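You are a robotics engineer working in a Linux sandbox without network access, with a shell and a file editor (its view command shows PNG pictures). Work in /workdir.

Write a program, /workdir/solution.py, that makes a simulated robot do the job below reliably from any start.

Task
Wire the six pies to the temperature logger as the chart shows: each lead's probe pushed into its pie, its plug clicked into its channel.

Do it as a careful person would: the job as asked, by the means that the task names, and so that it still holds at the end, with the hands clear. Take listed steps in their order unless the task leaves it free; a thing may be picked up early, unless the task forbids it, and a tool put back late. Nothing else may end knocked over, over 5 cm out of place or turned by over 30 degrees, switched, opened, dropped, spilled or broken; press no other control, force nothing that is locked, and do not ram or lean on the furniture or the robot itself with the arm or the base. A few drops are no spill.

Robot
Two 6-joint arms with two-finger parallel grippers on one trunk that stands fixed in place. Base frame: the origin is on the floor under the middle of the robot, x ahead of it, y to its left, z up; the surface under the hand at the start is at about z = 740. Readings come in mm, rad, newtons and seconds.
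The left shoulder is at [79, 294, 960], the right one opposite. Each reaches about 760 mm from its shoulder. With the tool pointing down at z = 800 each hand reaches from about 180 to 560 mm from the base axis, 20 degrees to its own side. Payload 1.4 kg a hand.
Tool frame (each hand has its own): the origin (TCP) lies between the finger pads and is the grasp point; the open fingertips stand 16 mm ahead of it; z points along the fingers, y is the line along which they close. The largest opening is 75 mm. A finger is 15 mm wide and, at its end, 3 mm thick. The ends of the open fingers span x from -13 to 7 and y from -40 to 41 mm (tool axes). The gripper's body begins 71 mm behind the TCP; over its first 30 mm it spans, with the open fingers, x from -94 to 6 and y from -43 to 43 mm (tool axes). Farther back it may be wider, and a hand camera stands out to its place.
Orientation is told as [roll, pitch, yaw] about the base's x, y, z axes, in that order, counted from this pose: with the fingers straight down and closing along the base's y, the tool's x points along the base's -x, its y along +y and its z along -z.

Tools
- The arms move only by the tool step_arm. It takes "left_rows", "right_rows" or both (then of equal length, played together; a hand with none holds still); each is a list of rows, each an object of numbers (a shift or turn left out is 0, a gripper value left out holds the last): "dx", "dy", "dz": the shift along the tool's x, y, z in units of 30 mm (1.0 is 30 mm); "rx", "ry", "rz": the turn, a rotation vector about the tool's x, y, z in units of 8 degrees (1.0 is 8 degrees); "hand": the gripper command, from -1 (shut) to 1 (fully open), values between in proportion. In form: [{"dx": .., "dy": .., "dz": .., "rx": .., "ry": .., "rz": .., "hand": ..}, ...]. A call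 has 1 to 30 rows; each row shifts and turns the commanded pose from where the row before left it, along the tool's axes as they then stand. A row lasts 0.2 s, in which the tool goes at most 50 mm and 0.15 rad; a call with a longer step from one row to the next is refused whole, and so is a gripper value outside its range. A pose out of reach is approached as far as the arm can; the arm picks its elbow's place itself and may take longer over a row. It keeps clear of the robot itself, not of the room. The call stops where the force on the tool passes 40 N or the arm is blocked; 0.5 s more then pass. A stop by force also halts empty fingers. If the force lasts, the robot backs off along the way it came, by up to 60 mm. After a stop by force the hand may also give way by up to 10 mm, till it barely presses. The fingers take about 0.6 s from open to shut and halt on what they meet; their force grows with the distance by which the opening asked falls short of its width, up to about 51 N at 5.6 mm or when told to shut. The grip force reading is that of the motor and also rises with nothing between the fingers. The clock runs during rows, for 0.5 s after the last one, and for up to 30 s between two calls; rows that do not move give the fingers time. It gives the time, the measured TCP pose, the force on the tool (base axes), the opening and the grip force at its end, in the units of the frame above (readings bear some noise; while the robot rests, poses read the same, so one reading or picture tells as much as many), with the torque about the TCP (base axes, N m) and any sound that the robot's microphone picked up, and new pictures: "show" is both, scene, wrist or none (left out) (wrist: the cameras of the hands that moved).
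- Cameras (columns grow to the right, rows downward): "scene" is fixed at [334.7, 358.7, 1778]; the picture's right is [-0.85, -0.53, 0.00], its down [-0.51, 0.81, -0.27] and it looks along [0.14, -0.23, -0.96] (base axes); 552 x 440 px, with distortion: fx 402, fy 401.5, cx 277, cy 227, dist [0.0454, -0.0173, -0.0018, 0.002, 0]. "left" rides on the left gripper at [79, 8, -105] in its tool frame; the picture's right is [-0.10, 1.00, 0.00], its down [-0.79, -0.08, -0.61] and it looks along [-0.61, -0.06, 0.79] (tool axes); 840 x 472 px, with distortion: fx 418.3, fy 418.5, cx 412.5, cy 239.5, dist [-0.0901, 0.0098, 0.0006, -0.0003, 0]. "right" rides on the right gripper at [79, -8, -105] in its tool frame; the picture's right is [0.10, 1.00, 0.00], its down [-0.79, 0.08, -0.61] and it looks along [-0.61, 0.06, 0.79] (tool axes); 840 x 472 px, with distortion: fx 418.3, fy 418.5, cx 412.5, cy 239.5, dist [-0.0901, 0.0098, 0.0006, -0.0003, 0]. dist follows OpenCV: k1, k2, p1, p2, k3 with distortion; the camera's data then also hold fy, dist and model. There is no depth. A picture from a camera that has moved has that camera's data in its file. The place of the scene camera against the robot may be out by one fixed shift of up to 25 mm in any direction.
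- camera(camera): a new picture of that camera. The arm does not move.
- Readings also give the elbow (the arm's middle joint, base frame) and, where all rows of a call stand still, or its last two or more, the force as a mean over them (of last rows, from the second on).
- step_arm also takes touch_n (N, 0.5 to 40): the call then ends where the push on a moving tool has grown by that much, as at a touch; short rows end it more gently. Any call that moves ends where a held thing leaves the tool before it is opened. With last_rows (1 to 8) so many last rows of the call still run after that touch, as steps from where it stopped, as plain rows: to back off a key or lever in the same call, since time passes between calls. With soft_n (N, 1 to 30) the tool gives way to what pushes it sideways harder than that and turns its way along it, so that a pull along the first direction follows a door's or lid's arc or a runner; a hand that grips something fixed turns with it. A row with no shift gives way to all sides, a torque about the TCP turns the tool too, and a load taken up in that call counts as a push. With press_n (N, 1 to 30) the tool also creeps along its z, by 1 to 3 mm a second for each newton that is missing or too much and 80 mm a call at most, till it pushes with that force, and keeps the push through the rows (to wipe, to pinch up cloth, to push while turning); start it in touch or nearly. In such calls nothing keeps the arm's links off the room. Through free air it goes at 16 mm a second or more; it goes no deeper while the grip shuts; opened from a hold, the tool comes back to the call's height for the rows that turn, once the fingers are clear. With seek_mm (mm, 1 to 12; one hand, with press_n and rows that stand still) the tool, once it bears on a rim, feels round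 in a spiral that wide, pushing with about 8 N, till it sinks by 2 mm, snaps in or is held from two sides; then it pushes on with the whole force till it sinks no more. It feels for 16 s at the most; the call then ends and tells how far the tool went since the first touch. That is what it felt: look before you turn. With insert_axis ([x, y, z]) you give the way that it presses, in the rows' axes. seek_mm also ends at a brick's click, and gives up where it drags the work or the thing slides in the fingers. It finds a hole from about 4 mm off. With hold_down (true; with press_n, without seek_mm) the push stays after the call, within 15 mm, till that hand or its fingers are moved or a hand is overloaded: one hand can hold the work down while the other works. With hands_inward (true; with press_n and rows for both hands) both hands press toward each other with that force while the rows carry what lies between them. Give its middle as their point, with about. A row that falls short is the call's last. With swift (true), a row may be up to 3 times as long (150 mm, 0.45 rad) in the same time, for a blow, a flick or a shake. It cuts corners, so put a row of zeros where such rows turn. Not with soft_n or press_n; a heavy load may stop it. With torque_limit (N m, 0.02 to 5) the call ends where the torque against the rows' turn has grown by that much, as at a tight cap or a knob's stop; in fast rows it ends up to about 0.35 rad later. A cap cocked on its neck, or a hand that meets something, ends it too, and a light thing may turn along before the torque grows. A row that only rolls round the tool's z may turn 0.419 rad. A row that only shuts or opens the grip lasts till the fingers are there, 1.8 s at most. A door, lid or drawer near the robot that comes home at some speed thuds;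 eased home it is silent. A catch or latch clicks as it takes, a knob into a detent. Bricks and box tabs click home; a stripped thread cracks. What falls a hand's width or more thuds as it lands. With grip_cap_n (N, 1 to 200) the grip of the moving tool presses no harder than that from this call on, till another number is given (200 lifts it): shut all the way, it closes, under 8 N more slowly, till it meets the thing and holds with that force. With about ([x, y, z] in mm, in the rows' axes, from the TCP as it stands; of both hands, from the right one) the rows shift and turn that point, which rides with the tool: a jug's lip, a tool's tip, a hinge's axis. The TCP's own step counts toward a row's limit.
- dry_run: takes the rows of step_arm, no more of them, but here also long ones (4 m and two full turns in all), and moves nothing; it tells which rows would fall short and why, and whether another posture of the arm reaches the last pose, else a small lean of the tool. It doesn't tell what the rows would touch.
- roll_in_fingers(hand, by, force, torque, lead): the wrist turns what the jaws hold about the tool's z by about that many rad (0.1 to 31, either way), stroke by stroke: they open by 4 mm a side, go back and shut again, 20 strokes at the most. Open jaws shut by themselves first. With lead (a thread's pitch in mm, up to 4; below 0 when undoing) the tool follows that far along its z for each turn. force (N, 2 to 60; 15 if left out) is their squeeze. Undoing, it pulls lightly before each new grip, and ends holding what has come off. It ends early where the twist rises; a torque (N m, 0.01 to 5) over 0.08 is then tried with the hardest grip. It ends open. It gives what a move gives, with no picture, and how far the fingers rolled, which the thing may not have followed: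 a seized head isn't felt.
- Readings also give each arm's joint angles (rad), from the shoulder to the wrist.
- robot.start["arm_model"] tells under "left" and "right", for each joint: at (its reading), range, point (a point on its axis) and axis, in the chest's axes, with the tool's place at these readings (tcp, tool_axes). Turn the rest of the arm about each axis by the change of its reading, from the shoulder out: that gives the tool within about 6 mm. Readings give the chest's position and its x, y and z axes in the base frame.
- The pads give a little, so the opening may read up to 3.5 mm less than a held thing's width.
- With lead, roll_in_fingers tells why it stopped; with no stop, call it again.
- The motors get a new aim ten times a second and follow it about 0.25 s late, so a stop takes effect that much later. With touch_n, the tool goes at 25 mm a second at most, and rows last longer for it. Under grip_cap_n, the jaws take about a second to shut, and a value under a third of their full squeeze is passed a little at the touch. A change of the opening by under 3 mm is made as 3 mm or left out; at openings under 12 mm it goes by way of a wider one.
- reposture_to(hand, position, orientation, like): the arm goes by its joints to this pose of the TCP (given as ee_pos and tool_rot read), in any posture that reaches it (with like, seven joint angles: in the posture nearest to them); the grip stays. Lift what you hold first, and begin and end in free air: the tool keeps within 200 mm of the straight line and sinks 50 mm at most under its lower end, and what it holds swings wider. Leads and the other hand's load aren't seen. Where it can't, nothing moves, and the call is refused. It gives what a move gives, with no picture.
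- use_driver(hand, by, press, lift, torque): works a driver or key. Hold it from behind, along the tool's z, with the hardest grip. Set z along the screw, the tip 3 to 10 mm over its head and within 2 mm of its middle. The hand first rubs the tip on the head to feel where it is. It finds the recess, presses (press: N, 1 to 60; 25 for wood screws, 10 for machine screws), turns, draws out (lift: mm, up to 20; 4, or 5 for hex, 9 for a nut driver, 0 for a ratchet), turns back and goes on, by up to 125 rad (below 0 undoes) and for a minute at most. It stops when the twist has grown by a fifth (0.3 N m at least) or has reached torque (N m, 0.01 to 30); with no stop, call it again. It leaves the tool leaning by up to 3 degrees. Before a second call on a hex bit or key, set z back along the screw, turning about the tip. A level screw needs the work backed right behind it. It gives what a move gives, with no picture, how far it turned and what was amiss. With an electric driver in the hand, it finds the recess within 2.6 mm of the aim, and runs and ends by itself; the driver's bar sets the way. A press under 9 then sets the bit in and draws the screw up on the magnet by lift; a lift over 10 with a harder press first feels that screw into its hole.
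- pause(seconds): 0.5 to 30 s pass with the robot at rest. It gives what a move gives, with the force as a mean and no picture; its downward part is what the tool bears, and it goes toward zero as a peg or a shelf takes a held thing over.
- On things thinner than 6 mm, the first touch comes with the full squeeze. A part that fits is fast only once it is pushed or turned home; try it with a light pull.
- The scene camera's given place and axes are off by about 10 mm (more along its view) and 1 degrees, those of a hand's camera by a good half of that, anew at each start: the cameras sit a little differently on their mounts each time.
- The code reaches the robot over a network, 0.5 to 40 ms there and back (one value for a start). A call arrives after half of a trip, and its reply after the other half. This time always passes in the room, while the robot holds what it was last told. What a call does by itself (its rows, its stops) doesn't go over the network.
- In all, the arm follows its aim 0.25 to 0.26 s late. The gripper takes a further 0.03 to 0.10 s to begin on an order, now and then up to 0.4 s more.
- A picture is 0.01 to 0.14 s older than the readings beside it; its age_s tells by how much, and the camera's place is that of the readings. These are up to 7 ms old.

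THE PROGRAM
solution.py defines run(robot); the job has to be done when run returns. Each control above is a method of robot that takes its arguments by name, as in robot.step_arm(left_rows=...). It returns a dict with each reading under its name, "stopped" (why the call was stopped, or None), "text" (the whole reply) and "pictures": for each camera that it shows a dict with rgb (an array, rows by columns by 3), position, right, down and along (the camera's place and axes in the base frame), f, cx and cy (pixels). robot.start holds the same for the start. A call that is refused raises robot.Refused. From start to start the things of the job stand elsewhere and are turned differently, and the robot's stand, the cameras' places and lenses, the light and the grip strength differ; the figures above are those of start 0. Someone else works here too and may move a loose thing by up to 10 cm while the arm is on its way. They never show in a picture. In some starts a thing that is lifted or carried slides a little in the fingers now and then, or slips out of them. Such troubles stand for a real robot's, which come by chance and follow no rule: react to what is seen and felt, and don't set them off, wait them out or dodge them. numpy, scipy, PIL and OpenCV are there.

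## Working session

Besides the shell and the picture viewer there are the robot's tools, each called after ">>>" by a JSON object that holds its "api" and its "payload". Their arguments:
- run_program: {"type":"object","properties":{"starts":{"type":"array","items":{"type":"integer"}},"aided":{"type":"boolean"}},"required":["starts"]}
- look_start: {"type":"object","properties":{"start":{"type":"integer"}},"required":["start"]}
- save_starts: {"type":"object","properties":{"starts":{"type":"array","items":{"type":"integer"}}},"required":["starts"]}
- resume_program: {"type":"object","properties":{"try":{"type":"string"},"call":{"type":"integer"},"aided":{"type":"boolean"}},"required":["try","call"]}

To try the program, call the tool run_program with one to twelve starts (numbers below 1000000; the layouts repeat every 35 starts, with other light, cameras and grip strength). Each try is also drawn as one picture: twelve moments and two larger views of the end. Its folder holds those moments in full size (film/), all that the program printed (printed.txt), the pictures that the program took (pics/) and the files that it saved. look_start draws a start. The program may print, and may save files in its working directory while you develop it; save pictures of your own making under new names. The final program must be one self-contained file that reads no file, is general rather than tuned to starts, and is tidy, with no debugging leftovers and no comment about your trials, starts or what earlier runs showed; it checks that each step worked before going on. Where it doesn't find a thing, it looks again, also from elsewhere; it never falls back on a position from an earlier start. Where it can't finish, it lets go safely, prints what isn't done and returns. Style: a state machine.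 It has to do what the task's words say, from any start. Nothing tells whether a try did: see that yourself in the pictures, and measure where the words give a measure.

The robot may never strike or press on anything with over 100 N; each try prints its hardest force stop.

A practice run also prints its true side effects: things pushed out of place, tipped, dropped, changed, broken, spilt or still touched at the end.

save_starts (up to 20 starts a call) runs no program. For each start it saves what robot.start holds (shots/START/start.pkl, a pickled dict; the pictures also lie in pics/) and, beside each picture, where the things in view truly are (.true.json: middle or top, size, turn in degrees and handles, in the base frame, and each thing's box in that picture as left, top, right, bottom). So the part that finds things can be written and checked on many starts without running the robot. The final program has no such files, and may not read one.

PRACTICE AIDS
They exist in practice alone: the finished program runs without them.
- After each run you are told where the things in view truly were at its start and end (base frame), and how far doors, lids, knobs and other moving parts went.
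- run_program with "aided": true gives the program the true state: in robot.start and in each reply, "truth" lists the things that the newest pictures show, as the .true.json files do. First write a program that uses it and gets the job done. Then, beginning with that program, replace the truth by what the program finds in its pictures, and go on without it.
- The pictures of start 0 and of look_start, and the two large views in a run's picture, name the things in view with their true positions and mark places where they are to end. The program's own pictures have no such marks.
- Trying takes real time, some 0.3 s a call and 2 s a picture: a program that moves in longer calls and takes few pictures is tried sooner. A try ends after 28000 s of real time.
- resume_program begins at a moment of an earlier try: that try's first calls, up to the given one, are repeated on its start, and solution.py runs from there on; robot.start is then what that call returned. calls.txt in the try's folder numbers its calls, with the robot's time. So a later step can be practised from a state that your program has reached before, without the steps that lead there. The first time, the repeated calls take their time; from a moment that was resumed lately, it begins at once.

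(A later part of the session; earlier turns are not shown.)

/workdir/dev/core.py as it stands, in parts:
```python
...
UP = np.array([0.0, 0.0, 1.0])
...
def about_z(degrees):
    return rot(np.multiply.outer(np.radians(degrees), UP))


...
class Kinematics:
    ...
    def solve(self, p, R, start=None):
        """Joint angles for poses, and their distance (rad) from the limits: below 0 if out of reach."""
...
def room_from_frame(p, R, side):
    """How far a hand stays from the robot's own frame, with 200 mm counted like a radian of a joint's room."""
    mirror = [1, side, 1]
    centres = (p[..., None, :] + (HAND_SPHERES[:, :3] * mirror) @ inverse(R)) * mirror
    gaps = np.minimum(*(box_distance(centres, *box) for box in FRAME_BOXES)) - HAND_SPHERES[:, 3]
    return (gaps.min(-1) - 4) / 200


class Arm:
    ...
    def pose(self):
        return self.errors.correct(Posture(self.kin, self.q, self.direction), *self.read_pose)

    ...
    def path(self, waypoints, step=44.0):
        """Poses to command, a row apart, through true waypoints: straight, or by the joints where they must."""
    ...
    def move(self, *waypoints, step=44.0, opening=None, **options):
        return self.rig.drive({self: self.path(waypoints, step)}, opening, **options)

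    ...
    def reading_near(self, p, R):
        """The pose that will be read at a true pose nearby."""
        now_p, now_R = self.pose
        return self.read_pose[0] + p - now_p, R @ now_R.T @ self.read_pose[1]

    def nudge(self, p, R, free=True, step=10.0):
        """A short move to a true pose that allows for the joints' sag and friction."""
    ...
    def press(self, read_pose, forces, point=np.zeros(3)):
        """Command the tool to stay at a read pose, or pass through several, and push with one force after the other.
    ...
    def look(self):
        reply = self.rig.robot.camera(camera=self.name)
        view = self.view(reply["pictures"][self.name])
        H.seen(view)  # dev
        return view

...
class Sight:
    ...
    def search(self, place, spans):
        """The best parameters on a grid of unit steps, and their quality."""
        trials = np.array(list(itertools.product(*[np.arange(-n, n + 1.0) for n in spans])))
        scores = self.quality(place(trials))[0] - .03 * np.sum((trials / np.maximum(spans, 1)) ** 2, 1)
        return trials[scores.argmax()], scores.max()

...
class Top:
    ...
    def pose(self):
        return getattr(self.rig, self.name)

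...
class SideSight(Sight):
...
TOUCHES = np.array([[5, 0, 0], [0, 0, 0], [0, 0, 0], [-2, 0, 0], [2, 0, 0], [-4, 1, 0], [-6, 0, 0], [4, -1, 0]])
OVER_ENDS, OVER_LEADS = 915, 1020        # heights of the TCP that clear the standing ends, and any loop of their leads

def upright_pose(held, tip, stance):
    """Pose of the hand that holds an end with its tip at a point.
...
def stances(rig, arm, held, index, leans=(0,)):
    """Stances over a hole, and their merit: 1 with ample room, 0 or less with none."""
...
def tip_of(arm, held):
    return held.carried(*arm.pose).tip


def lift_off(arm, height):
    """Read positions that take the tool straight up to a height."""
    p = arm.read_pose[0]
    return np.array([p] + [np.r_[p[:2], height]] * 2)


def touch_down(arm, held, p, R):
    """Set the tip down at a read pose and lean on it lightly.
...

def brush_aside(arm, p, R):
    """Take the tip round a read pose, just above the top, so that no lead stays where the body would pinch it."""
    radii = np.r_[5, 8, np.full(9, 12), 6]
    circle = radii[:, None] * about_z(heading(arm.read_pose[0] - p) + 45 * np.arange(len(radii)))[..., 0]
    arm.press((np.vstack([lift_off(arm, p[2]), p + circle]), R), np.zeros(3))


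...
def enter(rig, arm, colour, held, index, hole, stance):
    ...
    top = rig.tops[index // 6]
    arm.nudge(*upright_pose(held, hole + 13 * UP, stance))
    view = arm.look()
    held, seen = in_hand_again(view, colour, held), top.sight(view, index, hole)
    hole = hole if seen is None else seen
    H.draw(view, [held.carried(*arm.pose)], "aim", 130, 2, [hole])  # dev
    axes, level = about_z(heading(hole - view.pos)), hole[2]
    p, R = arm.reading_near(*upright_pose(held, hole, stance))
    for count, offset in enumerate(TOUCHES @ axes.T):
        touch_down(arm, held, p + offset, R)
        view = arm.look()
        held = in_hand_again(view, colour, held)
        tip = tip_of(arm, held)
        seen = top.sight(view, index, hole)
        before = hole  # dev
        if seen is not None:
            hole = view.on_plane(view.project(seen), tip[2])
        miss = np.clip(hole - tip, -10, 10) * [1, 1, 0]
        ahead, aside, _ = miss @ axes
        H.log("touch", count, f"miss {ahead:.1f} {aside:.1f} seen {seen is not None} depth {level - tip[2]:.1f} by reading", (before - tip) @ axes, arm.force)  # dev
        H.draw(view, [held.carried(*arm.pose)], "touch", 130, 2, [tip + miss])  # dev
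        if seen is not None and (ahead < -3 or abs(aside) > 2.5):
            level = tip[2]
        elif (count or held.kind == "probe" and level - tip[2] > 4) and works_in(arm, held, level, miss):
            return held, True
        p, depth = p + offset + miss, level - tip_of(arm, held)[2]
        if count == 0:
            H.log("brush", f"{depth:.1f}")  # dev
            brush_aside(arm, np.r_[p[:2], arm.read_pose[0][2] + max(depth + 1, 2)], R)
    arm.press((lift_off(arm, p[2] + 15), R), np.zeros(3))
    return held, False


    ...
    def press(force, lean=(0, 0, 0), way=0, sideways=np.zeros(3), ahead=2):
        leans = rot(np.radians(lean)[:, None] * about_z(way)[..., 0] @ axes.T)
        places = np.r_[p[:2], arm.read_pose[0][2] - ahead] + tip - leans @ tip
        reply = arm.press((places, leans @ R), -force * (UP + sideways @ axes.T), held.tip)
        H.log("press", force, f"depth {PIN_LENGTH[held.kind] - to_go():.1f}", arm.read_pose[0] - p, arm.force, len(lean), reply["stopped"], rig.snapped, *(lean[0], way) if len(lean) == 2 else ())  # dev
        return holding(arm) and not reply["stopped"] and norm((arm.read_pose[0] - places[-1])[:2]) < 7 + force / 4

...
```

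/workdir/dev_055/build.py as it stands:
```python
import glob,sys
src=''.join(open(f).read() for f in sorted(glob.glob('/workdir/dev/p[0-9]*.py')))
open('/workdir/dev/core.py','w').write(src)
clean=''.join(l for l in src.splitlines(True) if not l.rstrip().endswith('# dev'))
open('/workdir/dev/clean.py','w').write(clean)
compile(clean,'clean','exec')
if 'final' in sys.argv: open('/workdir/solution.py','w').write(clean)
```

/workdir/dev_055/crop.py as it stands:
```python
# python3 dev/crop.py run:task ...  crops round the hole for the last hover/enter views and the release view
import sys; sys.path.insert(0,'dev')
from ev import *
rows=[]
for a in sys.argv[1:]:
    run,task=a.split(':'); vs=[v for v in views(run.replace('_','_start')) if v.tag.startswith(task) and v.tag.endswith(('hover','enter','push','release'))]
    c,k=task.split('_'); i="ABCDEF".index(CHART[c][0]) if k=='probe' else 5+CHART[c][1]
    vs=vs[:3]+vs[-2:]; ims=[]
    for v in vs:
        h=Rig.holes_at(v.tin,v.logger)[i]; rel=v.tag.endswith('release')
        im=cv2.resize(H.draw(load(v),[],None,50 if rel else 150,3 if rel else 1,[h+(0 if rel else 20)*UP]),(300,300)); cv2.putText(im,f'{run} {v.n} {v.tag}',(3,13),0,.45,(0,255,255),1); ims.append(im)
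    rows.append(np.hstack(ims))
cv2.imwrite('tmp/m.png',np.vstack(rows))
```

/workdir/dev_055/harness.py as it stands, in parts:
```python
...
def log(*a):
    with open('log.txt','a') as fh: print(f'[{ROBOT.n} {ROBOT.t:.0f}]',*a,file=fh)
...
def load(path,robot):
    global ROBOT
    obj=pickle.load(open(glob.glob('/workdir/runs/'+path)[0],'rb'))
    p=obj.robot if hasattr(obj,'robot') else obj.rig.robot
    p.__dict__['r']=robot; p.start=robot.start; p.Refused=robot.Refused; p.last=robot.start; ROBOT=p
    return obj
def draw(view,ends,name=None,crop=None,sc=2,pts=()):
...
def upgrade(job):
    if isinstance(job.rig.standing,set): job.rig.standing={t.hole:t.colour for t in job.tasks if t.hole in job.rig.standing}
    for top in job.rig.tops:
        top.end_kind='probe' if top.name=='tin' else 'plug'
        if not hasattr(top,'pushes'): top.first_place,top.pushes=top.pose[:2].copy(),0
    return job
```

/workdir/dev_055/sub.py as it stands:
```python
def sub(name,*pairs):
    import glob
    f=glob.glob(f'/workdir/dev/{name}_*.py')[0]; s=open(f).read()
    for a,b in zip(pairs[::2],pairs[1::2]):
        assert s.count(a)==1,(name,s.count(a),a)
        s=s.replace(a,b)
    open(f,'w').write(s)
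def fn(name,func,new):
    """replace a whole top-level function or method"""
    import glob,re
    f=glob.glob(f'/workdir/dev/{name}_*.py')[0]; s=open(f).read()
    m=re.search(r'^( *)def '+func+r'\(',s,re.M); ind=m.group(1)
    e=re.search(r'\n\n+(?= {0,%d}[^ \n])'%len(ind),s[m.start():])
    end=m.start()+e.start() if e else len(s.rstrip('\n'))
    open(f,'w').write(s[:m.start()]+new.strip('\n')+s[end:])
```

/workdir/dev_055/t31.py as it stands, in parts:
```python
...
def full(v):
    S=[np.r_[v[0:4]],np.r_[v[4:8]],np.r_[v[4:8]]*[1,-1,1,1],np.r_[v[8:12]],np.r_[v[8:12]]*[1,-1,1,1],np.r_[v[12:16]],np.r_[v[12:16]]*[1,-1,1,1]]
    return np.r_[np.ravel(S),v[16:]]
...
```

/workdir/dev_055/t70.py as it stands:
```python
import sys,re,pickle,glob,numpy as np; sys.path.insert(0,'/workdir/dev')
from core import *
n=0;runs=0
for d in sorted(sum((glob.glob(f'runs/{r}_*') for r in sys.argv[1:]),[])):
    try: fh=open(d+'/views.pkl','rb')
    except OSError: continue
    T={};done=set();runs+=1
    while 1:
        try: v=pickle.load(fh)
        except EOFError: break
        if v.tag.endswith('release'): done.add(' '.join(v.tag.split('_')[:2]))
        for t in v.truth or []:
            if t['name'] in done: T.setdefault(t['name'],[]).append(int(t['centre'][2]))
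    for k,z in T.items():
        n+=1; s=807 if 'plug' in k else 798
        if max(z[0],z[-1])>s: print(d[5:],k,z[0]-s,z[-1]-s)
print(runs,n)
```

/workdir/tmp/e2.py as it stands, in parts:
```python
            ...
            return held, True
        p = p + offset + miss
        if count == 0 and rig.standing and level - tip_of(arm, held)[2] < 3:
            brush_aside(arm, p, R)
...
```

```bash
cd /workdir; python3 dev/t70.py 049 050 051 052 054; cat > solution.py <<'E'
import sys,os,glob,re; sys.path.insert(0,'/workdir/dev')
from core import *
import harness as H
def run(robot):
    st=re.search(r'start(\d+)',os.getcwd())[1]
    best=min(glob.glob(f'/workdir/runs/05[0-5]_start{st}/ck/*_enter.pkl'),key=lambda f:abs(H.pickle.load(open(f,'rb')).rig.robot.t-robot.start['t']))
    job=H.upgrade(H.load(best.split('runs/')[1],robot))
    rig,arm,held,hole,stance=job.rig,job.arm,job.held,job.hole,job.stances[-1]
    def shot(name):
        arm.move(upright_pose(held,hole+26*UP,stance)); H.draw(arm.look(),[],name,130,1,[hole])
        arm.nudge(*upright_pose(held,hole+13*UP,stance))
    shot('r0')
    for r in (12,20,28,36):
        p,R=arm.reading_near(*upright_pose(held,hole,stance))
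        touch_down(arm,held,p,R); H.draw(arm.look(),[],f't{r}',130,1,[hole])
        c=np.r_[p[:2],arm.read_pose[0][2]+3]
        radii=np.r_[r*.3,r*.6,np.full(13,r),r*.6,r*.3]
        circle=radii[:,None]*about_z(30*np.arange(len(radii)))[...,0]
        arm.press((np.vstack([lift_off(arm,c[2]),c+circle]),R),np.zeros(3))
        H.log(r,arm.force)
        shot(f'r{r}')
E
```

```text
054_start532 white plug 3 3
054_start544 red plug 2 2
054_start556 black plug 1 0
054_start592 blue probe 3 3
14 131
```

>>> {"api": "resume_program", "payload": {"try": "055_start606", "call": 758, "aided": true}}

```text
start 606: the program ran to its end; ended at 739 s after 35 calls; force stops 0; side effects: lg blue lead probe is still touched; lg blue lead is still touched; picture: runs/056_start606/film.png
truly, at the start (base frame, mm): red lead middle [447.0, 508.0, 743.0]; red probe middle [317.0, 476.0, 746.0], turned -68.0 degrees; red plug middle [337.0, 443.0, 746.0], turned -68.0 degrees; blue lead middle [442.0, 279.0, 743.0]; blue probe middle [329.0, 343.0, 746.0], turned -120.0 degrees; blue plug middle [315.0, 307.0, 746.0], turned -120.0 degrees; green lead middle [549.0, 191.0, 743.0]; green probe middle [429.0, 236.0, 746.0], turned -114.0 degrees; green plug middle [419.0, 199.0, 746.0], turned -114.0 degrees; black lead middle [512.0, -219.0, 742.0]; black probe middle [420.0, -198.0, 746.0], turned -104.0 degrees; black plug middle [416.0, -237.0, 746.0], turned -104.0 degrees; white lead middle [379.0, -239.0, 743.0]; white probe middle [266.0, -167.0, 746.0], turned -114.0 degrees; white plug middle [256.0, -205.0, 746.0], turned -114.0 degrees; purple lead middle [542.0, -317.0, 743.0]
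truly, at the end (base frame, mm): red lead middle [447.0, 508.0, 743.0]; blue lead middle [397.0, 158.0, 802.0]; blue probe middle [360.0, 98.0, 844.0], turned -109.0 degrees; green lead middle [392.0, 19.0, 866.0]; green probe middle [278.0, 15.0, 798.0], turned 172.0 degrees; green plug middle [466.0, 110.0, 807.0], turned -101.0 degrees; black lead middle [435.0, 94.0, 830.0]; black probe middle [360.0, 18.0, 798.0], turned -56.0 degrees; black plug middle [467.0, 74.0, 807.0], turned -1.0 degrees; white lead middle [400.0, -4.0, 825.0]; white probe middle [281.0, -67.0, 798.0], turned -21.0 degrees; white plug middle [469.0, 2.0, 807.0], turned -8.0 degrees; purple lead middle [440.0, -97.0, 807.0]; purple probe middle [362.0, -64.0, 798.0], turned -96.0 degrees; purple plug middle [470.0, -70.0, 807.0], turned -79.0 degrees; pie tin middle [313.0, 16.0, 766.0], turned -88.0 degrees
```

```bash
cd /workdir; cat runs/056_start606/log.txt; python3 - <<'E'
import cv2,glob,numpy as np
fs=sorted(glob.glob('runs/056_start606/dbg/*.png')); ims=[]
for f in fs:
    im=cv2.resize(cv2.imread(f),(330,330)); cv2.putText(im,f.split('/')[-1],(3,13),0,.5,(0,255,255),1); ims.append(im)
ims.append(ims[0]*0)
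cv2.imwrite('tmp/m.png',np.vstack([np.hstack(ims[0::2]),np.hstack(ims[1::2])]))
E
```

```text
[761 700] nudge left asked 11.9 left [0.2 0.7 0.1] F [ 0.3 -0.3  0. ]
[766 708] 12 [0.3 0.5 0.2]
[769 710] nudge left asked 9.2 left [-1.3  0.8  0.1] F [ 0.1 -0.7 -1.2]
[774 718] 20 [-1.4  2.   0. ]
[777 720] nudge left asked 9.4 left [-1.   1.5 -1.9] F [ 0.  -0.7  1.4]
[782 728] 28 [-2.6  3.7 -1. ]
[785 729] nudge left asked 8.5 left [-1.7 -0.2 -1.8] F [-0.7 -0.1  0.1]
[790 738] 36 [-0.1  1.2  0.3]
[793 739] nudge left asked 8.1 left [-0.2  0.1 -1.1] F [ 0.  -0.1  1.7]
```

View /workdir/tmp/m.png

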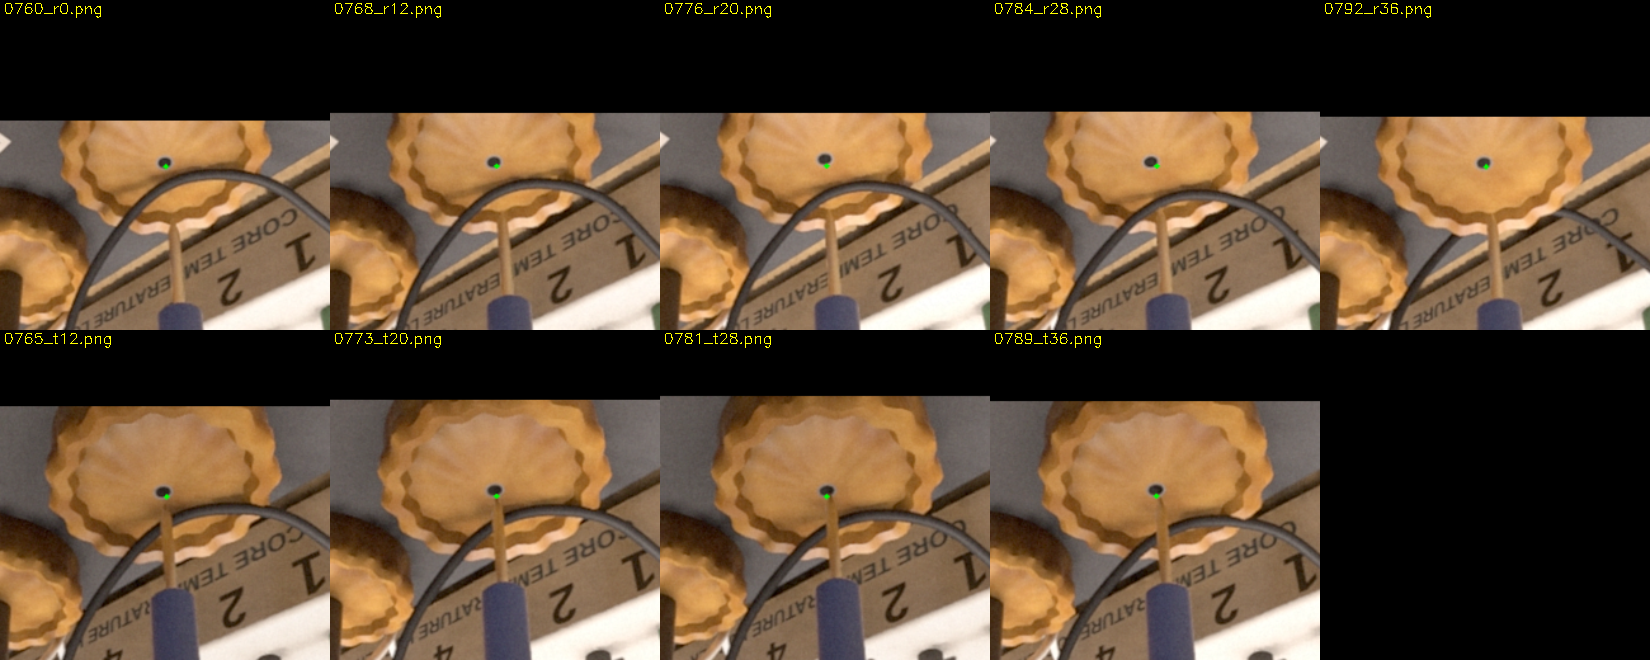

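```bash
cd /workdir; sed -n 1,290p dev/p2_arm.py
```

```text
# ---------------------------------------------------------------- the arms

STIFFNESS = np.array([80.0, 80, 80, 12, 10, 10])                 # of the joints, N m/rad
STICKING = np.radians([.22, .33, .18, .25, .2, .25])              # how far each joint trails its aim
MOST_WOUND = .31                                                  # a joint much farther from its aim counts as blocked
# The controller keeps these spheres round the left hand (centre in its tool frame, radius) out of these boxes.
HAND_SPHERES = np.array([[76, 14, -132, 46], [-30, 20, -65, 75], [-30, -20, -65, 75], [-12, 49, -187, 28],
                         [-12, -49, -187, 28], [4, 38, -4, 34], [4, -38, -4, 34]], float)
FRAME_BOXES = np.array([[[-500, -420, 0], [142, 420, 845]], [[-500, 266, 0], [89, 334, 983]]], float)


class Trouble(Exception):
    """A step did not work."""


def room_from_frame(p, R, side):
    """How far a hand stays from the robot's own frame, with 200 mm counted like a radian of a joint's room."""
    mirror = [1, side, 1]
    centres = (p[..., None, :] + (HAND_SPHERES[:, :3] * mirror) @ inverse(R)) * mirror
    gaps = np.minimum(*(box_distance(centres, *box) for box in FRAME_BOXES)) - HAND_SPHERES[:, 3]
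    return (gaps.min(-1) - 4) / 200


class Arm:
    """One arm. Poses (p, R) are true ones; read and commanded poses are in the motors' terms."""

    def __init__(self, rig, name):
        start = rig.robot.start
        self.rig, self.name = rig, name
        self.side = 1 if name == "left" else -1
        self.kin = Kinematics(start["arm_model"][name], np.array(start["chest position"]))
        self.base = self.kin.points[0]
        self.errors = Errors(Errors.MEAN.copy())
        self.direction = np.zeros(6)
        self.turning_point = None
        self.sag = np.zeros(6)
        self.read(start)
        self.commanded, self.in_step = self.read_pose, True     # in_step: whether the commanded pose is known exactly
        camera = View(start["pictures"][name])
        p, R = self.read_pose
        self.mount = (camera.pos - p) @ R, R.T @ camera.R
        self.wood = wood_colour(camera.rgb)
        self.fingertips = []          # (point in the tool frame, pixel)
        self.sightings = []           # views in which holes were measured

    def read(self, reply):
        name = self.name
        self.q = np.array(reply[name + "_joint angles"])[self.kin.used]
        R = Rotation.from_euler("xyz", reply[name + "_tool_rot"]).as_matrix() @ FINGERS_DOWN
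        self.read_pose = np.array(reply[name + "_ee_pos"], float), R
        self.force = np.array(reply[name + "_force"], float)
        self.torque = np.array(reply[name + "_ft_torque"], float)
        self.width, self.squeeze = reply[name + "_width"], reply[name + "_gripper_force"]
        if self.turning_point is None:
            self.turning_point = self.q
        travel = self.q - self.turning_point
        self.direction = np.clip(self.direction + np.where(np.abs(travel) > .004, travel / .006, 0), -1, 1)
        self.turning_point = np.where(np.abs(travel) > .004, self.q, self.turning_point)

    @property
    def pose(self):
        return self.errors.correct(Posture(self.kin, self.q, self.direction), *self.read_pose)

    @property
    def camera_mount(self):
        """The camera's true place and axes in the tool frame."""
        return self.errors.mounted(*self.mount)

    def reading_for(self, p, R):
        """Pose to command, joint angles and room to the limits for true poses."""
        aim_p, aim_R, q = np.asarray(p, float), R, self.q
        for _ in range(3):
            q, _ = self.kin.solve(aim_p, aim_R, q)
            direction = np.clip(self.direction + (q - self.q) / .006, -1, 1)
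            true_p, true_R = self.errors.correct(Posture(self.kin, q, direction), aim_p, aim_R)
            aim_p, aim_R = aim_p + p - true_p, R @ inverse(true_R) @ aim_R
        q, room = self.kin.solve(aim_p, aim_R, q)
        return aim_p, aim_R, q, np.minimum(room, room_from_frame(aim_p, aim_R, self.side))

    def room(self, p, R):
        return self.reading_for(p, R)[3]

    def accepts(self, poses):
        """Whether the controller would take the tool through some poses to command."""
        commanded = self.commanded
        rows = self.rows(poses)
        self.commanded = commanded
        return "fall short" not in self.rig.robot.dry_run(**{self.name + "_rows": rows})["text"]

    def reaches(self, *poses):
        return self.accepts([self.reading_for(*pose)[:2] for pose in poses])

    def path(self, waypoints, step=44.0):
        """Poses to command, a row apart, through true waypoints: straight, or by the joints where they must."""
        poses, (p0, R0), q0 = [], self.commanded, self.q
        for p, R in waypoints:
            p1, R1, q1, room = self.reading_for(p, R)
            if room < 0:
                raise Trouble("a pose is out of the %s arm's reach" % self.name)
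            swing = rotvec(R0.T @ R1)
            n = max(1, int(np.ceil(max(norm(p1 - p0) / step, norm(swing) / min(.13, step / 150)))))
            share = np.arange(1, n + 1)[:, None] / n
            ps, Rs = p0 + share * (p1 - p0), R0 @ rot(share * swing)
            if n > 2 and self.kin.solve(ps, Rs, q0 + share * (q1 - q0))[1].min() < .005:
                share = np.arange(1, 2 * n + 1)[:, None] / (2 * n)
                ps, Rs = self.kin.forward(q0 + share * (q1 - q0))[:2]
                ps[-1], Rs[-1] = p1, R1
            poses += zip(ps, Rs)
            p0, R0, q0 = p1, R1, q1
        return poses

    def in_short_steps(self, poses):
        """The poses to command, with more between them where a row would be too long."""
        steps = []
        for (p0, R0), (p1, R1) in zip([self.commanded] + poses, poses):
            swing = rotvec(R0.T @ R1)
            n = int(max(norm(p1 - p0) / 46, norm(swing) / .14)) + 1
            steps += [(p0 + k / n * (p1 - p0), R0 @ rot(k / n * swing)) for k in range(1, n + 1)]
        return steps

    def rows(self, poses, opening=None):
        """Rows of step_arm that lead through poses to command."""
        rows = []
        for p, R in poses:
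            p0, R0 = self.commanded
            values = np.r_[(p - p0) @ R0 / 30, np.degrees(rotvec(R0.T @ R)) / 8]
            rows.append(dict(zip(("dx", "dy", "dz", "rx", "ry", "rz"), map(float, values))))
            if opening is not None:
                rows[-1]["hand"] = min(2 * opening / FULL_OPENING - 1, 1.0)
            self.commanded = p, R
        return rows

    def move(self, *waypoints, step=44.0, opening=None, **options):
        return self.rig.drive({self: self.path(waypoints, step)}, opening, **options)

    def get_in_step(self):
        """Command the present aim outright, so that the rows start from a known one again."""
        p, R = self.commanded
        angles = Rotation.from_matrix(R @ FINGERS_DOWN).as_euler("xyz")
        like = np.insert(self.q, 2, 0)
        with contextlib.suppress(self.rig.robot.Refused):
            self.read(self.rig.robot.reposture_to(hand=self.name, position=p.tolist(), orientation=angles.tolist(), like=like.tolist()))
            self.in_step = True
        H.log("in step", self.name, self.read_pose[0] - p)  # dev

    def joints_for(self, pose):
        return self.kin.solve(*pose, self.q)[0]

    def learn_sag(self, way, trust):
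        """Note how far the joints hang from their aims, having last moved the given way (-1 to 1)."""
        trailing = self.joints_for(self.commanded) - self.joints_for(self.read_pose)
        self.sag = self.sag + trust * (trailing - STICKING * way - self.sag)

    def reading_near(self, p, R):
        """The pose that will be read at a true pose nearby."""
        now_p, now_R = self.pose
        return self.read_pose[0] + p - now_p, R @ now_R.T @ self.read_pose[1]

    def nudge(self, p, R, free=True, step=10.0):
        """A short move to a true pose that allows for the joints' sag and friction."""
        q, goal = self.joints_for(self.read_pose), self.joints_for(self.reading_near(p, R))
        way = np.sign(goal - q) * (np.abs(goal - q) > .0005)
        distance = norm(p - self.pose[0])
        if distance > 60:
            raise Trouble("the %s arm has not followed its commands" % self.name)
        shares = np.r_[np.linspace(0, 1, 2 + int(distance / step))[1:], 1]
        aims = q + shares[:, None] * (goal - q) + self.sag + STICKING * way
        reply = self.rig.drive({self: list(zip(*self.kin.forward(aims)[:2]))}, contact=True)
        if free and not reply["stopped"]:
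            self.learn_sag(way, .5 * np.abs(way))
        H.log("nudge", self.name, f"asked {distance:.1f} left", p - self.pose[0], "F", self.force)  # dev
        return reply

    def settle(self, p, R, tolerance=.6, rounds=3):
        """Bring the tool close to a true pose nearby."""
        for _ in range(rounds):
            if norm(self.pose[0] - p) > tolerance:
                self.nudge(p, R)

    def pushing(self, q, force, point, wrist=1.0):
        """The pose to command for a push at a point of the tool, at joint angles q; the wrist does this share of its part."""
        p, R, points, axes = self.kin.forward(q)
        torques = turn(np.cross(axes, ((p + turn(R, point))[..., None, :] - points) / 1000), force)
        wound = torques / STIFFNESS * np.repeat([1, wrist], 3)
        return self.kin.forward(q + self.sag + wound / np.maximum(np.abs(wound).max(-1, keepdims=True) / MOST_WOUND, 1))[:2]

    def press(self, read_pose, forces, point=np.zeros(3)):
        """Command the tool to stay at a read pose, or pass through several, and push with one force after the other.

        Such a command lies far beyond the tool, and must not be one that the controller would cut short."""
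        q = self.joints_for(read_pose)
        if q.ndim > 1:
            q = q + STICKING * np.tanh(np.diff(q, axis=0, prepend=[self.joints_for(self.read_pose)]) / .0005)
        for wrist, share in ((1, 1), (.85, 1), (.7, 1), (.5, 1), (.25, 1), (.5, .8), (.5, .6), (.5, .4)):
            poses = list(zip(*self.pushing(q, share * np.asarray(forces), point, wrist)))
            if not np.any(forces) or self.accepts(poses):
                if wrist < 1: H.log("wrist", wrist, share)  # dev
                return self.rig.drive({self: poses}, contact=True)
        raise Trouble("the %s arm has no room to push" % self.name)

    def relax(self):
        """Stop pushing on whatever the tool touches."""
        self.press(self.read_pose, np.zeros((2, 3)))
        if norm(self.force) > 10 or not self.in_step:
            self.get_in_step()

    def stay(self, rows=1, opening=None, **options):
        return self.rig.drive({self: [self.commanded] * rows}, opening, contact=True, **options)

    def view(self, picture):
        view = View(picture)
        view.arm, view.q, view.direction = self, self.q, self.direction
        view.width, view.read_pose = self.width, (view.pos, view.R)
        view.wood, view.mount = self.wood, self.camera_mount
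        self.locate(view)
        return view

    def locate(self, view):
        posture = Posture(self.kin, view.q, view.direction)
        view.pos, view.R = self.errors.correct(posture, *self.errors.mounted(*view.read_pose))

    def look(self):
        reply = self.rig.robot.camera(camera=self.name)
        view = self.view(reply["pictures"][self.name])
        H.seen(view)  # dev
        return view

    def measure_fingertips(self, view):
        p, R = self.camera_mount
        for sign in (-1, 1):
            point = (FINGERTIP + [0, view.width / 2, 0]) * [1, sign, 1]
            pixel = find_fingertip(view.rgb, view.pixels((point - p) @ R))
            if pixel is not None:
                self.fingertips.append((point, pixel))


class Rig:
    """Both arms, and the tin and the logger by which they are calibrated."""

    def __init__(self, robot):
        self.robot = robot
        self.arms = self.left, self.right = Arm(self, "left"), Arm(self, "right")
        self.lens = View(robot.start["pictures"]["left"])
        self.tin = self.logger = None        # x, y, yaw
        self.tops = None
        self.standing = {}                   # hole: colour of the end that stands in it
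        self.snapped = False                 # whether a snap has been heard since this was cleared

    def other(self, arm):
        return self.right if arm is self.left else self.left

    def drive(self, paths, opening=None, contact=False, resume=True, **options):
        """Play paths of one or both arms; the last call's reply.

        Unless contact is meant, a stop is Trouble, and a call that ends early for another reason is resumed once."""
        before = {arm: arm.commanded for arm in paths}
        paths = {arm: arm.in_short_steps(path) for arm, path in paths.items()}
        count = min(max(map(len, paths.values())), 30)
        rows = {arm.name + "_rows": arm.rows((path + path[-1:] * count)[:count], opening) for arm, path in paths.items()}
        reply = self.robot.step_arm(**rows, **options)
        for arm in self.arms:
            arm.read(reply)
        self.snapped |= "snap" in reply["text"]
        rest, fell_short = {}, False
        for arm, path in paths.items():
            (p, R), played = arm.read_pose, [before[arm]] + path[:count]
            gaps = [max(norm(p - aim_p), 220 * norm(rotvec(R.T @ aim_R))) for aim_p, aim_R in played]
            rest[arm] = path[count:]
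            arm.in_step &= arm.name + " hand out of reach" not in reply["text"]
            if reply["stopped"] or not contact and gaps[-1] > 20:
                H.log("RESYNC", arm.name, reply["stopped"], p - played[-1][0], [l for l in reply["text"].split("\n") if "[" not in l and "width" not in l and "force:" not in l])  # dev
                arm.commanded, arm.in_step, arm.sag = arm.read_pose, False, arm.sag * bool(reply["stopped"])
                rest[arm], fell_short = path[np.argmin(gaps):] * resume, True
            elif not contact:
                way = np.tanh((arm.joints_for(played[-1]) - arm.joints_for(played[-2])) / STICKING)
                arm.learn_sag(way, float(np.abs(way).max() > .5))
        if reply["stopped"] and not contact:
            raise Trouble(reply["stopped"])
        rest = {arm: path for arm, path in rest.items() if path and not reply["stopped"]}
        return self.drive(rest, opening, contact, resume and not fell_short, **options) if rest else reply

    @property
    def holes(self):
        """Pies A to F, then sockets 1 to 6."""
        return self.holes_at(self.tin, self.logger)

    @staticmethod
    def holes_at(tin, logger):
```

```bash
cd /workdir; cat > tmp/e.py <<'E'
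import sys; sys.path.insert(0,'/workdir/dev')
from sub import *
fn('p7','brush_aside','''def brush_aside(arm, held, top, p, R, level):
    """Take the tip from a read pose round the hole, just above the top, so that no lead stays to be pinched there."""
    touch_down(arm, held, p, R)
    p = np.r_[p[:2], arm.read_pose[0][2] + max(level - tip_of(arm, held)[2] + 1, 2)]
    spiral = np.r_[.2, .45, .75, np.ones(13), .6, .2][:, None] * about_z(30 * np.arange(18))[..., 0]
    spiral = spiral * BRUSHED[held.kind] @ about_z(top.pose[2]).T
    spiral[-3:, 2] = 3
    room = np.minimum(arm.kin.solve(p + spiral, R, arm.q)[1], room_from_frame(p + spiral, R, arm.side))
    H.log("brush", f"{level - tip_of(arm, held)[2]:.1f} room {room.min():.2f}")  # dev
    spiral[room < .03] *= .35
    arm.press((np.vstack([lift_off(arm, p[2]), p + spiral]), R), np.zeros(3))
    H.log("brushed", arm.read_pose[0] - p - spiral[-1], arm.force)  # dev
''')
sub('p7','''        p, depth = p + offset + miss, level - tip_of(arm, held)[2]
        if count == 0:
            H.log("brush", f"{depth:.1f}")  # dev
            brush_aside(arm, np.r_[p[:2], arm.read_pose[0][2] + max(depth + 1, 2)], R)
''','''        p = p + offset + miss
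''','''    for count, offset in enumerate(TOUCHES @ axes.T):
''','''    brush_aside(arm, held, top, p, R, level)
    for count, offset in enumerate(TOUCHES @ axes.T):
''','''OVER_ENDS, OVER_LEADS''','''BRUSHED = {"plug": (26, 17, 0), "probe": (35, 35, 0)}       # half axes of the patch that is cleared of leads round a hole
OVER_ENDS, OVER_LEADS''')
E
python3 tmp/e.py; python3 dev/build.py; ls runs/054_start592/ck | grep blue_probe_enter; ls runs/054_start532/ck | grep white_plug_enter;  ls runs/054_start544/ck | grep red_plug_enter; cat > tmp/stub_resume.py <<'E'
import sys,os,glob,re; sys.path.insert(0,'/workdir/dev')
from core import *
import harness as H
RUN,TAG='05[45]','*_enter'
H.STOP=lambda job: job.state in ('choose',) or sum(t.failures for t in job.tasks)>=F0+2
def run(robot):
    global F0
    st=re.search(r'start(\d+)',os.getcwd())[1]
    best=min(glob.glob(f'/workdir/runs/{RUN}_start{st}/ck/{TAG}.pkl'),key=lambda f:abs(H.pickle.load(open(f,'rb')).rig.robot.t-robot.start['t']))
    job=H.upgrade(H.load(best.split('runs/')[1],robot)); F0=sum(t.failures for t in job.tasks)
    job.run()
E
cp tmp/stub_resume.py solution.py; python3 dev/crop.py 054_592:blue_probe 054_532:white_plug 054_544:red_plug
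```

```text
712_blue_probe_enter.pkl
599_white_plug_enter.pkl
1044_red_plug_enter.pkl
1111_red_plug_enter.pkl
```

View /workdir/tmp/m.png

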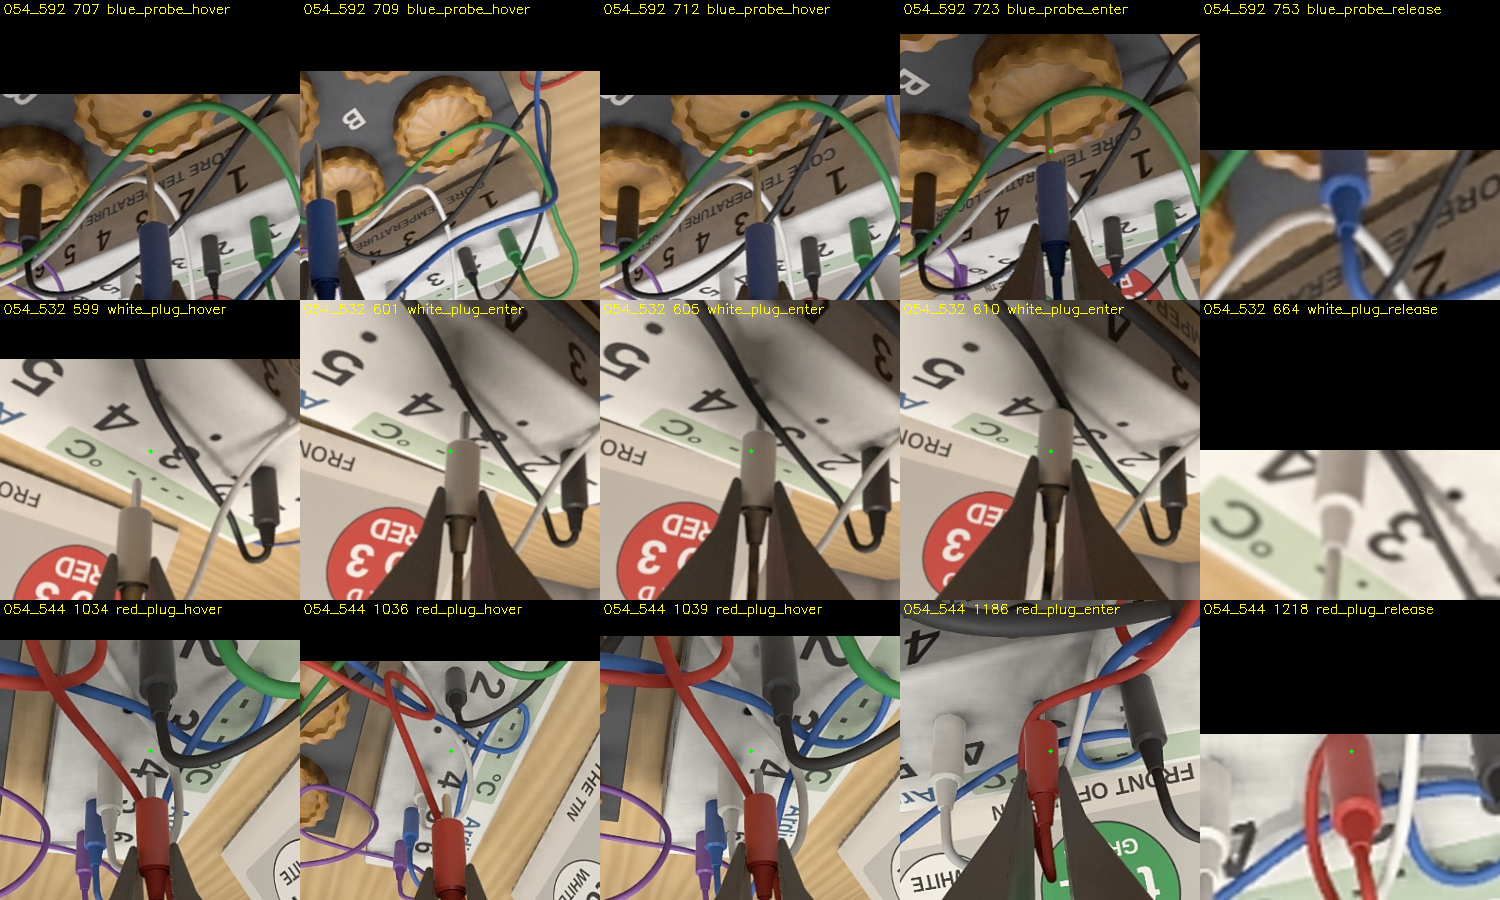

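>>> {"api": "resume_program", "payload": {"try": "054_start592", "call": 712, "aided": true}}

```text
start 592: the program ran to its end; ended at 694 s after 47 calls; force stops 0; side effects: none; picture: runs/057_start592/film.png
truly, at the start (base frame, mm): red lead middle [505.0, 410.0, 743.0]; red probe middle [369.0, 424.0, 746.0], turned -90.0 degrees; red plug middle [383.0, 391.0, 746.0], turned -82.0 degrees; blue lead middle [502.0, 374.0, 743.0]; blue probe middle [366.0, 339.0, 746.0], turned -68.0 degrees; blue plug middle [398.0, 310.0, 746.0], turned -73.0 degrees; green lead middle [517.0, 200.0, 743.0]; green probe middle [385.0, 222.0, 746.0], turned -91.0 degrees; green plug middle [390.0, 183.0, 746.0], turned -91.0 degrees; black lead middle [417.0, -197.0, 743.0]; black probe middle [287.0, -163.0, 746.0], turned -96.0 degrees; black plug middle [289.0, -201.0, 746.0], turned -96.0 degrees; white lead middle [506.0, -323.0, 743.0]; white probe middle [386.0, -262.0, 746.0], turned -108.0 degrees; white plug middle [380.0, -300.0, 746.0], turned -108.0 degrees; purple lead middle [556.0, -442.0, 743.0]
truly, at the end (base frame, mm): blue lead middle [451.0, 173.0, 774.0]; blue probe middle [415.0, 108.0, 798.0], turned -138.0 degrees; green lead middle [449.0, 94.0, 833.0]; green probe middle [338.0, 21.0, 798.0], turned 119.0 degrees; green plug middle [527.0, 116.0, 807.0], turned -95.0 degrees; black lead middle [483.0, 115.0, 811.0]; black probe middle [419.0, 26.0, 798.0], turned -56.0 degrees; black plug middle [528.0, 80.0, 807.0], turned 5.0 degrees; white lead middle [453.0, 26.0, 833.0]; white probe middle [342.0, -61.0, 798.0], turned -65.0 degrees; white plug middle [530.0, 8.0, 807.0], turned -12.0 degrees; purple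 lead middle [485.0, -55.0, 821.0]; purple probe middle [424.0, -56.0, 798.0], turned -104.0 degrees; purple plug middle [531.0, -64.0, 807.0], turned -83.0 degrees; pie tin middle [373.0, 23.0, 766.0], turned -87.0 degrees
not done: the blue plug, the red probe, the red plug
```

>>> {"api": "resume_program", "payload": {"try": "054_start532", "call": 599, "aided": true}}

```text
start 532: the program ran to its end; ended at 651 s after 47 calls; force stops 1, the hardest at 40 N; side effects: none; picture: runs/058_start532/film.png
truly, at the start (base frame, mm): red lead middle [412.0, 420.0, 743.0]; red probe middle [288.0, 470.0, 746.0], turned -104.0 degrees; red plug middle [285.0, 432.0, 746.0], turned -104.0 degrees; blue lead middle [559.0, 332.0, 743.0]; blue probe middle [440.0, 394.0, 746.0], turned -112.0 degrees; blue plug middle [433.0, 354.0, 746.0], turned -108.0 degrees; green lead middle [419.0, 258.0, 743.0]; green probe middle [293.0, 305.0, 746.0], turned -102.0 degrees; green plug middle [291.0, 266.0, 746.0], turned -102.0 degrees; black lead middle [432.0, -165.0, 743.0]; black probe middle [311.0, -138.0, 746.0], turned -112.0 degrees; black plug middle [303.0, -175.0, 746.0], turned -112.0 degrees; white lead middle [541.0, -215.0, 743.0]; white probe middle [410.0, -187.0, 746.0], turned -94.0 degrees; white plug middle [414.0, -225.0, 746.0], turned -94.0 degrees; purple lead middle [436.0, -277.0, 743.0]
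truly, at the end (base frame, mm): red lead middle [412.0, 420.0, 743.0]; red probe middle [288.0, 470.0, 746.0], turned -104.0 degrees; red plug middle [285.0, 432.0, 746.0], turned -104.0 degrees; blue lead middle [559.0, 332.0, 743.0]; blue probe middle [440.0, 394.0, 746.0], turned -112.0 degrees; blue plug middle [433.0, 354.0, 746.0], turned -108.0 degrees; green lead middle [419.0, 258.0, 743.0]; green probe middle [293.0, 305.0, 746.0], turned -102.0 degrees; green plug middle [291.0, 266.0, 746.0], turned -102.0 degrees; black lead middle [502.0, 44.0, 807.0]; black probe middle [444.0, 84.0, 798.0], turned -69.0 degrees; black plug middle [532.0, 138.0, 807.0], turned -4.0 degrees; white lead middle [482.0, 76.0, 836.0]; white probe middle [376.0, -9.0, 798.0], turned -63.0 degrees; white plug middle [533.0, 66.0, 807.0], turned -40.0 degrees; purple lead middle [436.0, -277.0, 743.0]
not done: the purple plug, the purple probe, the green plug, the green probe, the blue probe, the blue plug, the red probe, the red plug
```

```bash
cd /workdir; for r in 057_start592 058_start532; do grep -E "brush|touch|press|stir|sink|TROUBLE" runs/$r/log.txt | cut -c1-150; done; ls runs | tail -3; cat dev/build.py
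```

```text
[717 658] brush 0.9 room 0.48
[718 662] brushed [-2.4 -1.6 -1.7] [-3.4  2.5 -0.5]
[722 666] touch 0 miss -6.3 -1.9 seen True depth 0.9 by reading [-5.4  0.1  0.9] [-0.6 -0.1  3.7]
[726 670] touch 1 miss 1.7 0.4 seen True depth 1.6 by reading [ 0.5 -0.5  1.6] [ 4.4 -3.   1. ]
[728 672] stir 5.6 [ 0.6  0.9 -4.3] [ 3.1 -1.6 -0.1]
[730 674] sink 10.9 [ 2.  -1.5  3.1]
[738 678] press 8 depth 12.4 [-0.5  0.1 -1.7] [ 0.8 -1.4  6.6] 3 None False
[740 679] press 12 depth 14.9 [-1.7 -0.4 -4.3] [ 1.5 -0.7 11.8] 3 None False
[742 680] press 11 depth 20.2 [ 0.8  2.2 -9.9] [ 1.2 -2.5  7.3] 2 None False 3 180
[744 681] press 16 depth 29.9 [ -2.3  -0.7 -19.6] [ 3.2 -2.3  8.8] 3 None False
[746 682] press 20 depth 37.6 [ -5.1   0.2 -27.5] [ 0.   0.6 18.5] 3 None True
[748 683] press 24 depth 42.8 [ -6.9   0.8 -32.9] [-1.3 -0.2 26.2] 3 None True
[750 685] press 10.0 depth 34.2 [  0.1  -1.2 -23.7] [-4.   2.1 16.9] 3 None True
[752 686] press 4 depth 32.0 [  1.2  -1.7 -21.4] [0.1 0.8 2.6] 3 None True
[604 608] brush -3.3 room 0.16
[605 612] brushed [-1.   0.1 -1.9] [4.1 2.2 0.5]
[609 616] touch 0 miss -12.0 -2.6 seen True depth -2.9 by reading [-8.6 -3.9 -2.9] [-3.5 -4.1  4.5]
[613 620] touch 1 miss 7.1 -0.3 seen True depth 4.9 by reading [1.8 0.3 4.9] [-2.7 -1.8  4.9]
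[615 622] stir 3.6 [-0.8  1.7 -0.2] [-2.2 -2.3  4.1]
[617 623] sink 9.5 [0.7 0.8 9.5]
[625 628] press 12 depth 12.9 [-1.9  0.  -2.4] [-1.7 -1.3 11.3] 3 None False
[627 629] press 16 depth 15.4 [-1.6 -3.  -5.2] [-4.8 -4.4 17.2] 3 None False
[629 630] press 20 depth 19.5 [-4.9 -2.4 -9.3] [-0.6 -1.7 21.6] 3 None False
[631 634] press 20 depth 21.9 [ -4.3  -0.5 -11.8] [-0.4 -2.  22.7] 17 None False
[633 638] press 24 depth 26.7 [ -4.6  -1.4 -16.7] [-1.8 -2.1 24.3] 17 None True
[635 640] press 24 depth 30.7 [ -5.2  -2.1 -21.6] [-3.1 -3.1 24.5] 3 None True
[637 641] press 12.0 depth 19.8 [  0.2   1.2 -10.6] [-3.5 -4.2 15.3] 3 None True
[639 642] press 4 depth 16.6 [ 1.9  1.5 -7.4] [1.  0.6 2. ] 3 None True
056_start606
057_start592
058_start532
import glob,sys
src=''.join(open(f).read() for f in sorted(glob.glob('/workdir/dev/p[0-9]*.py')))
open('/workdir/dev/core.py','w').write(src)
clean=''.join(l for l in src.splitlines(True) if not l.rstrip().endswith('# dev'))
open('/workdir/dev/clean.py','w').write(clean)
compile(clean,'clean','exec')
if 'final' in sys.argv: open('/workdir/solution.py','w').write(clean)
```

```bash
cd /workdir; cp tmp/stub_full.py solution.py; python3 dev/build.py; cat solution.py
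```

```text
import sys; sys.path.insert(0,'/workdir/dev')
from core import *
import harness as H
H.STOP=lambda job: job.state=='choose' and (sum(t.failures for t in job.tasks)>=5 or H.ROBOT.t>1300)
```

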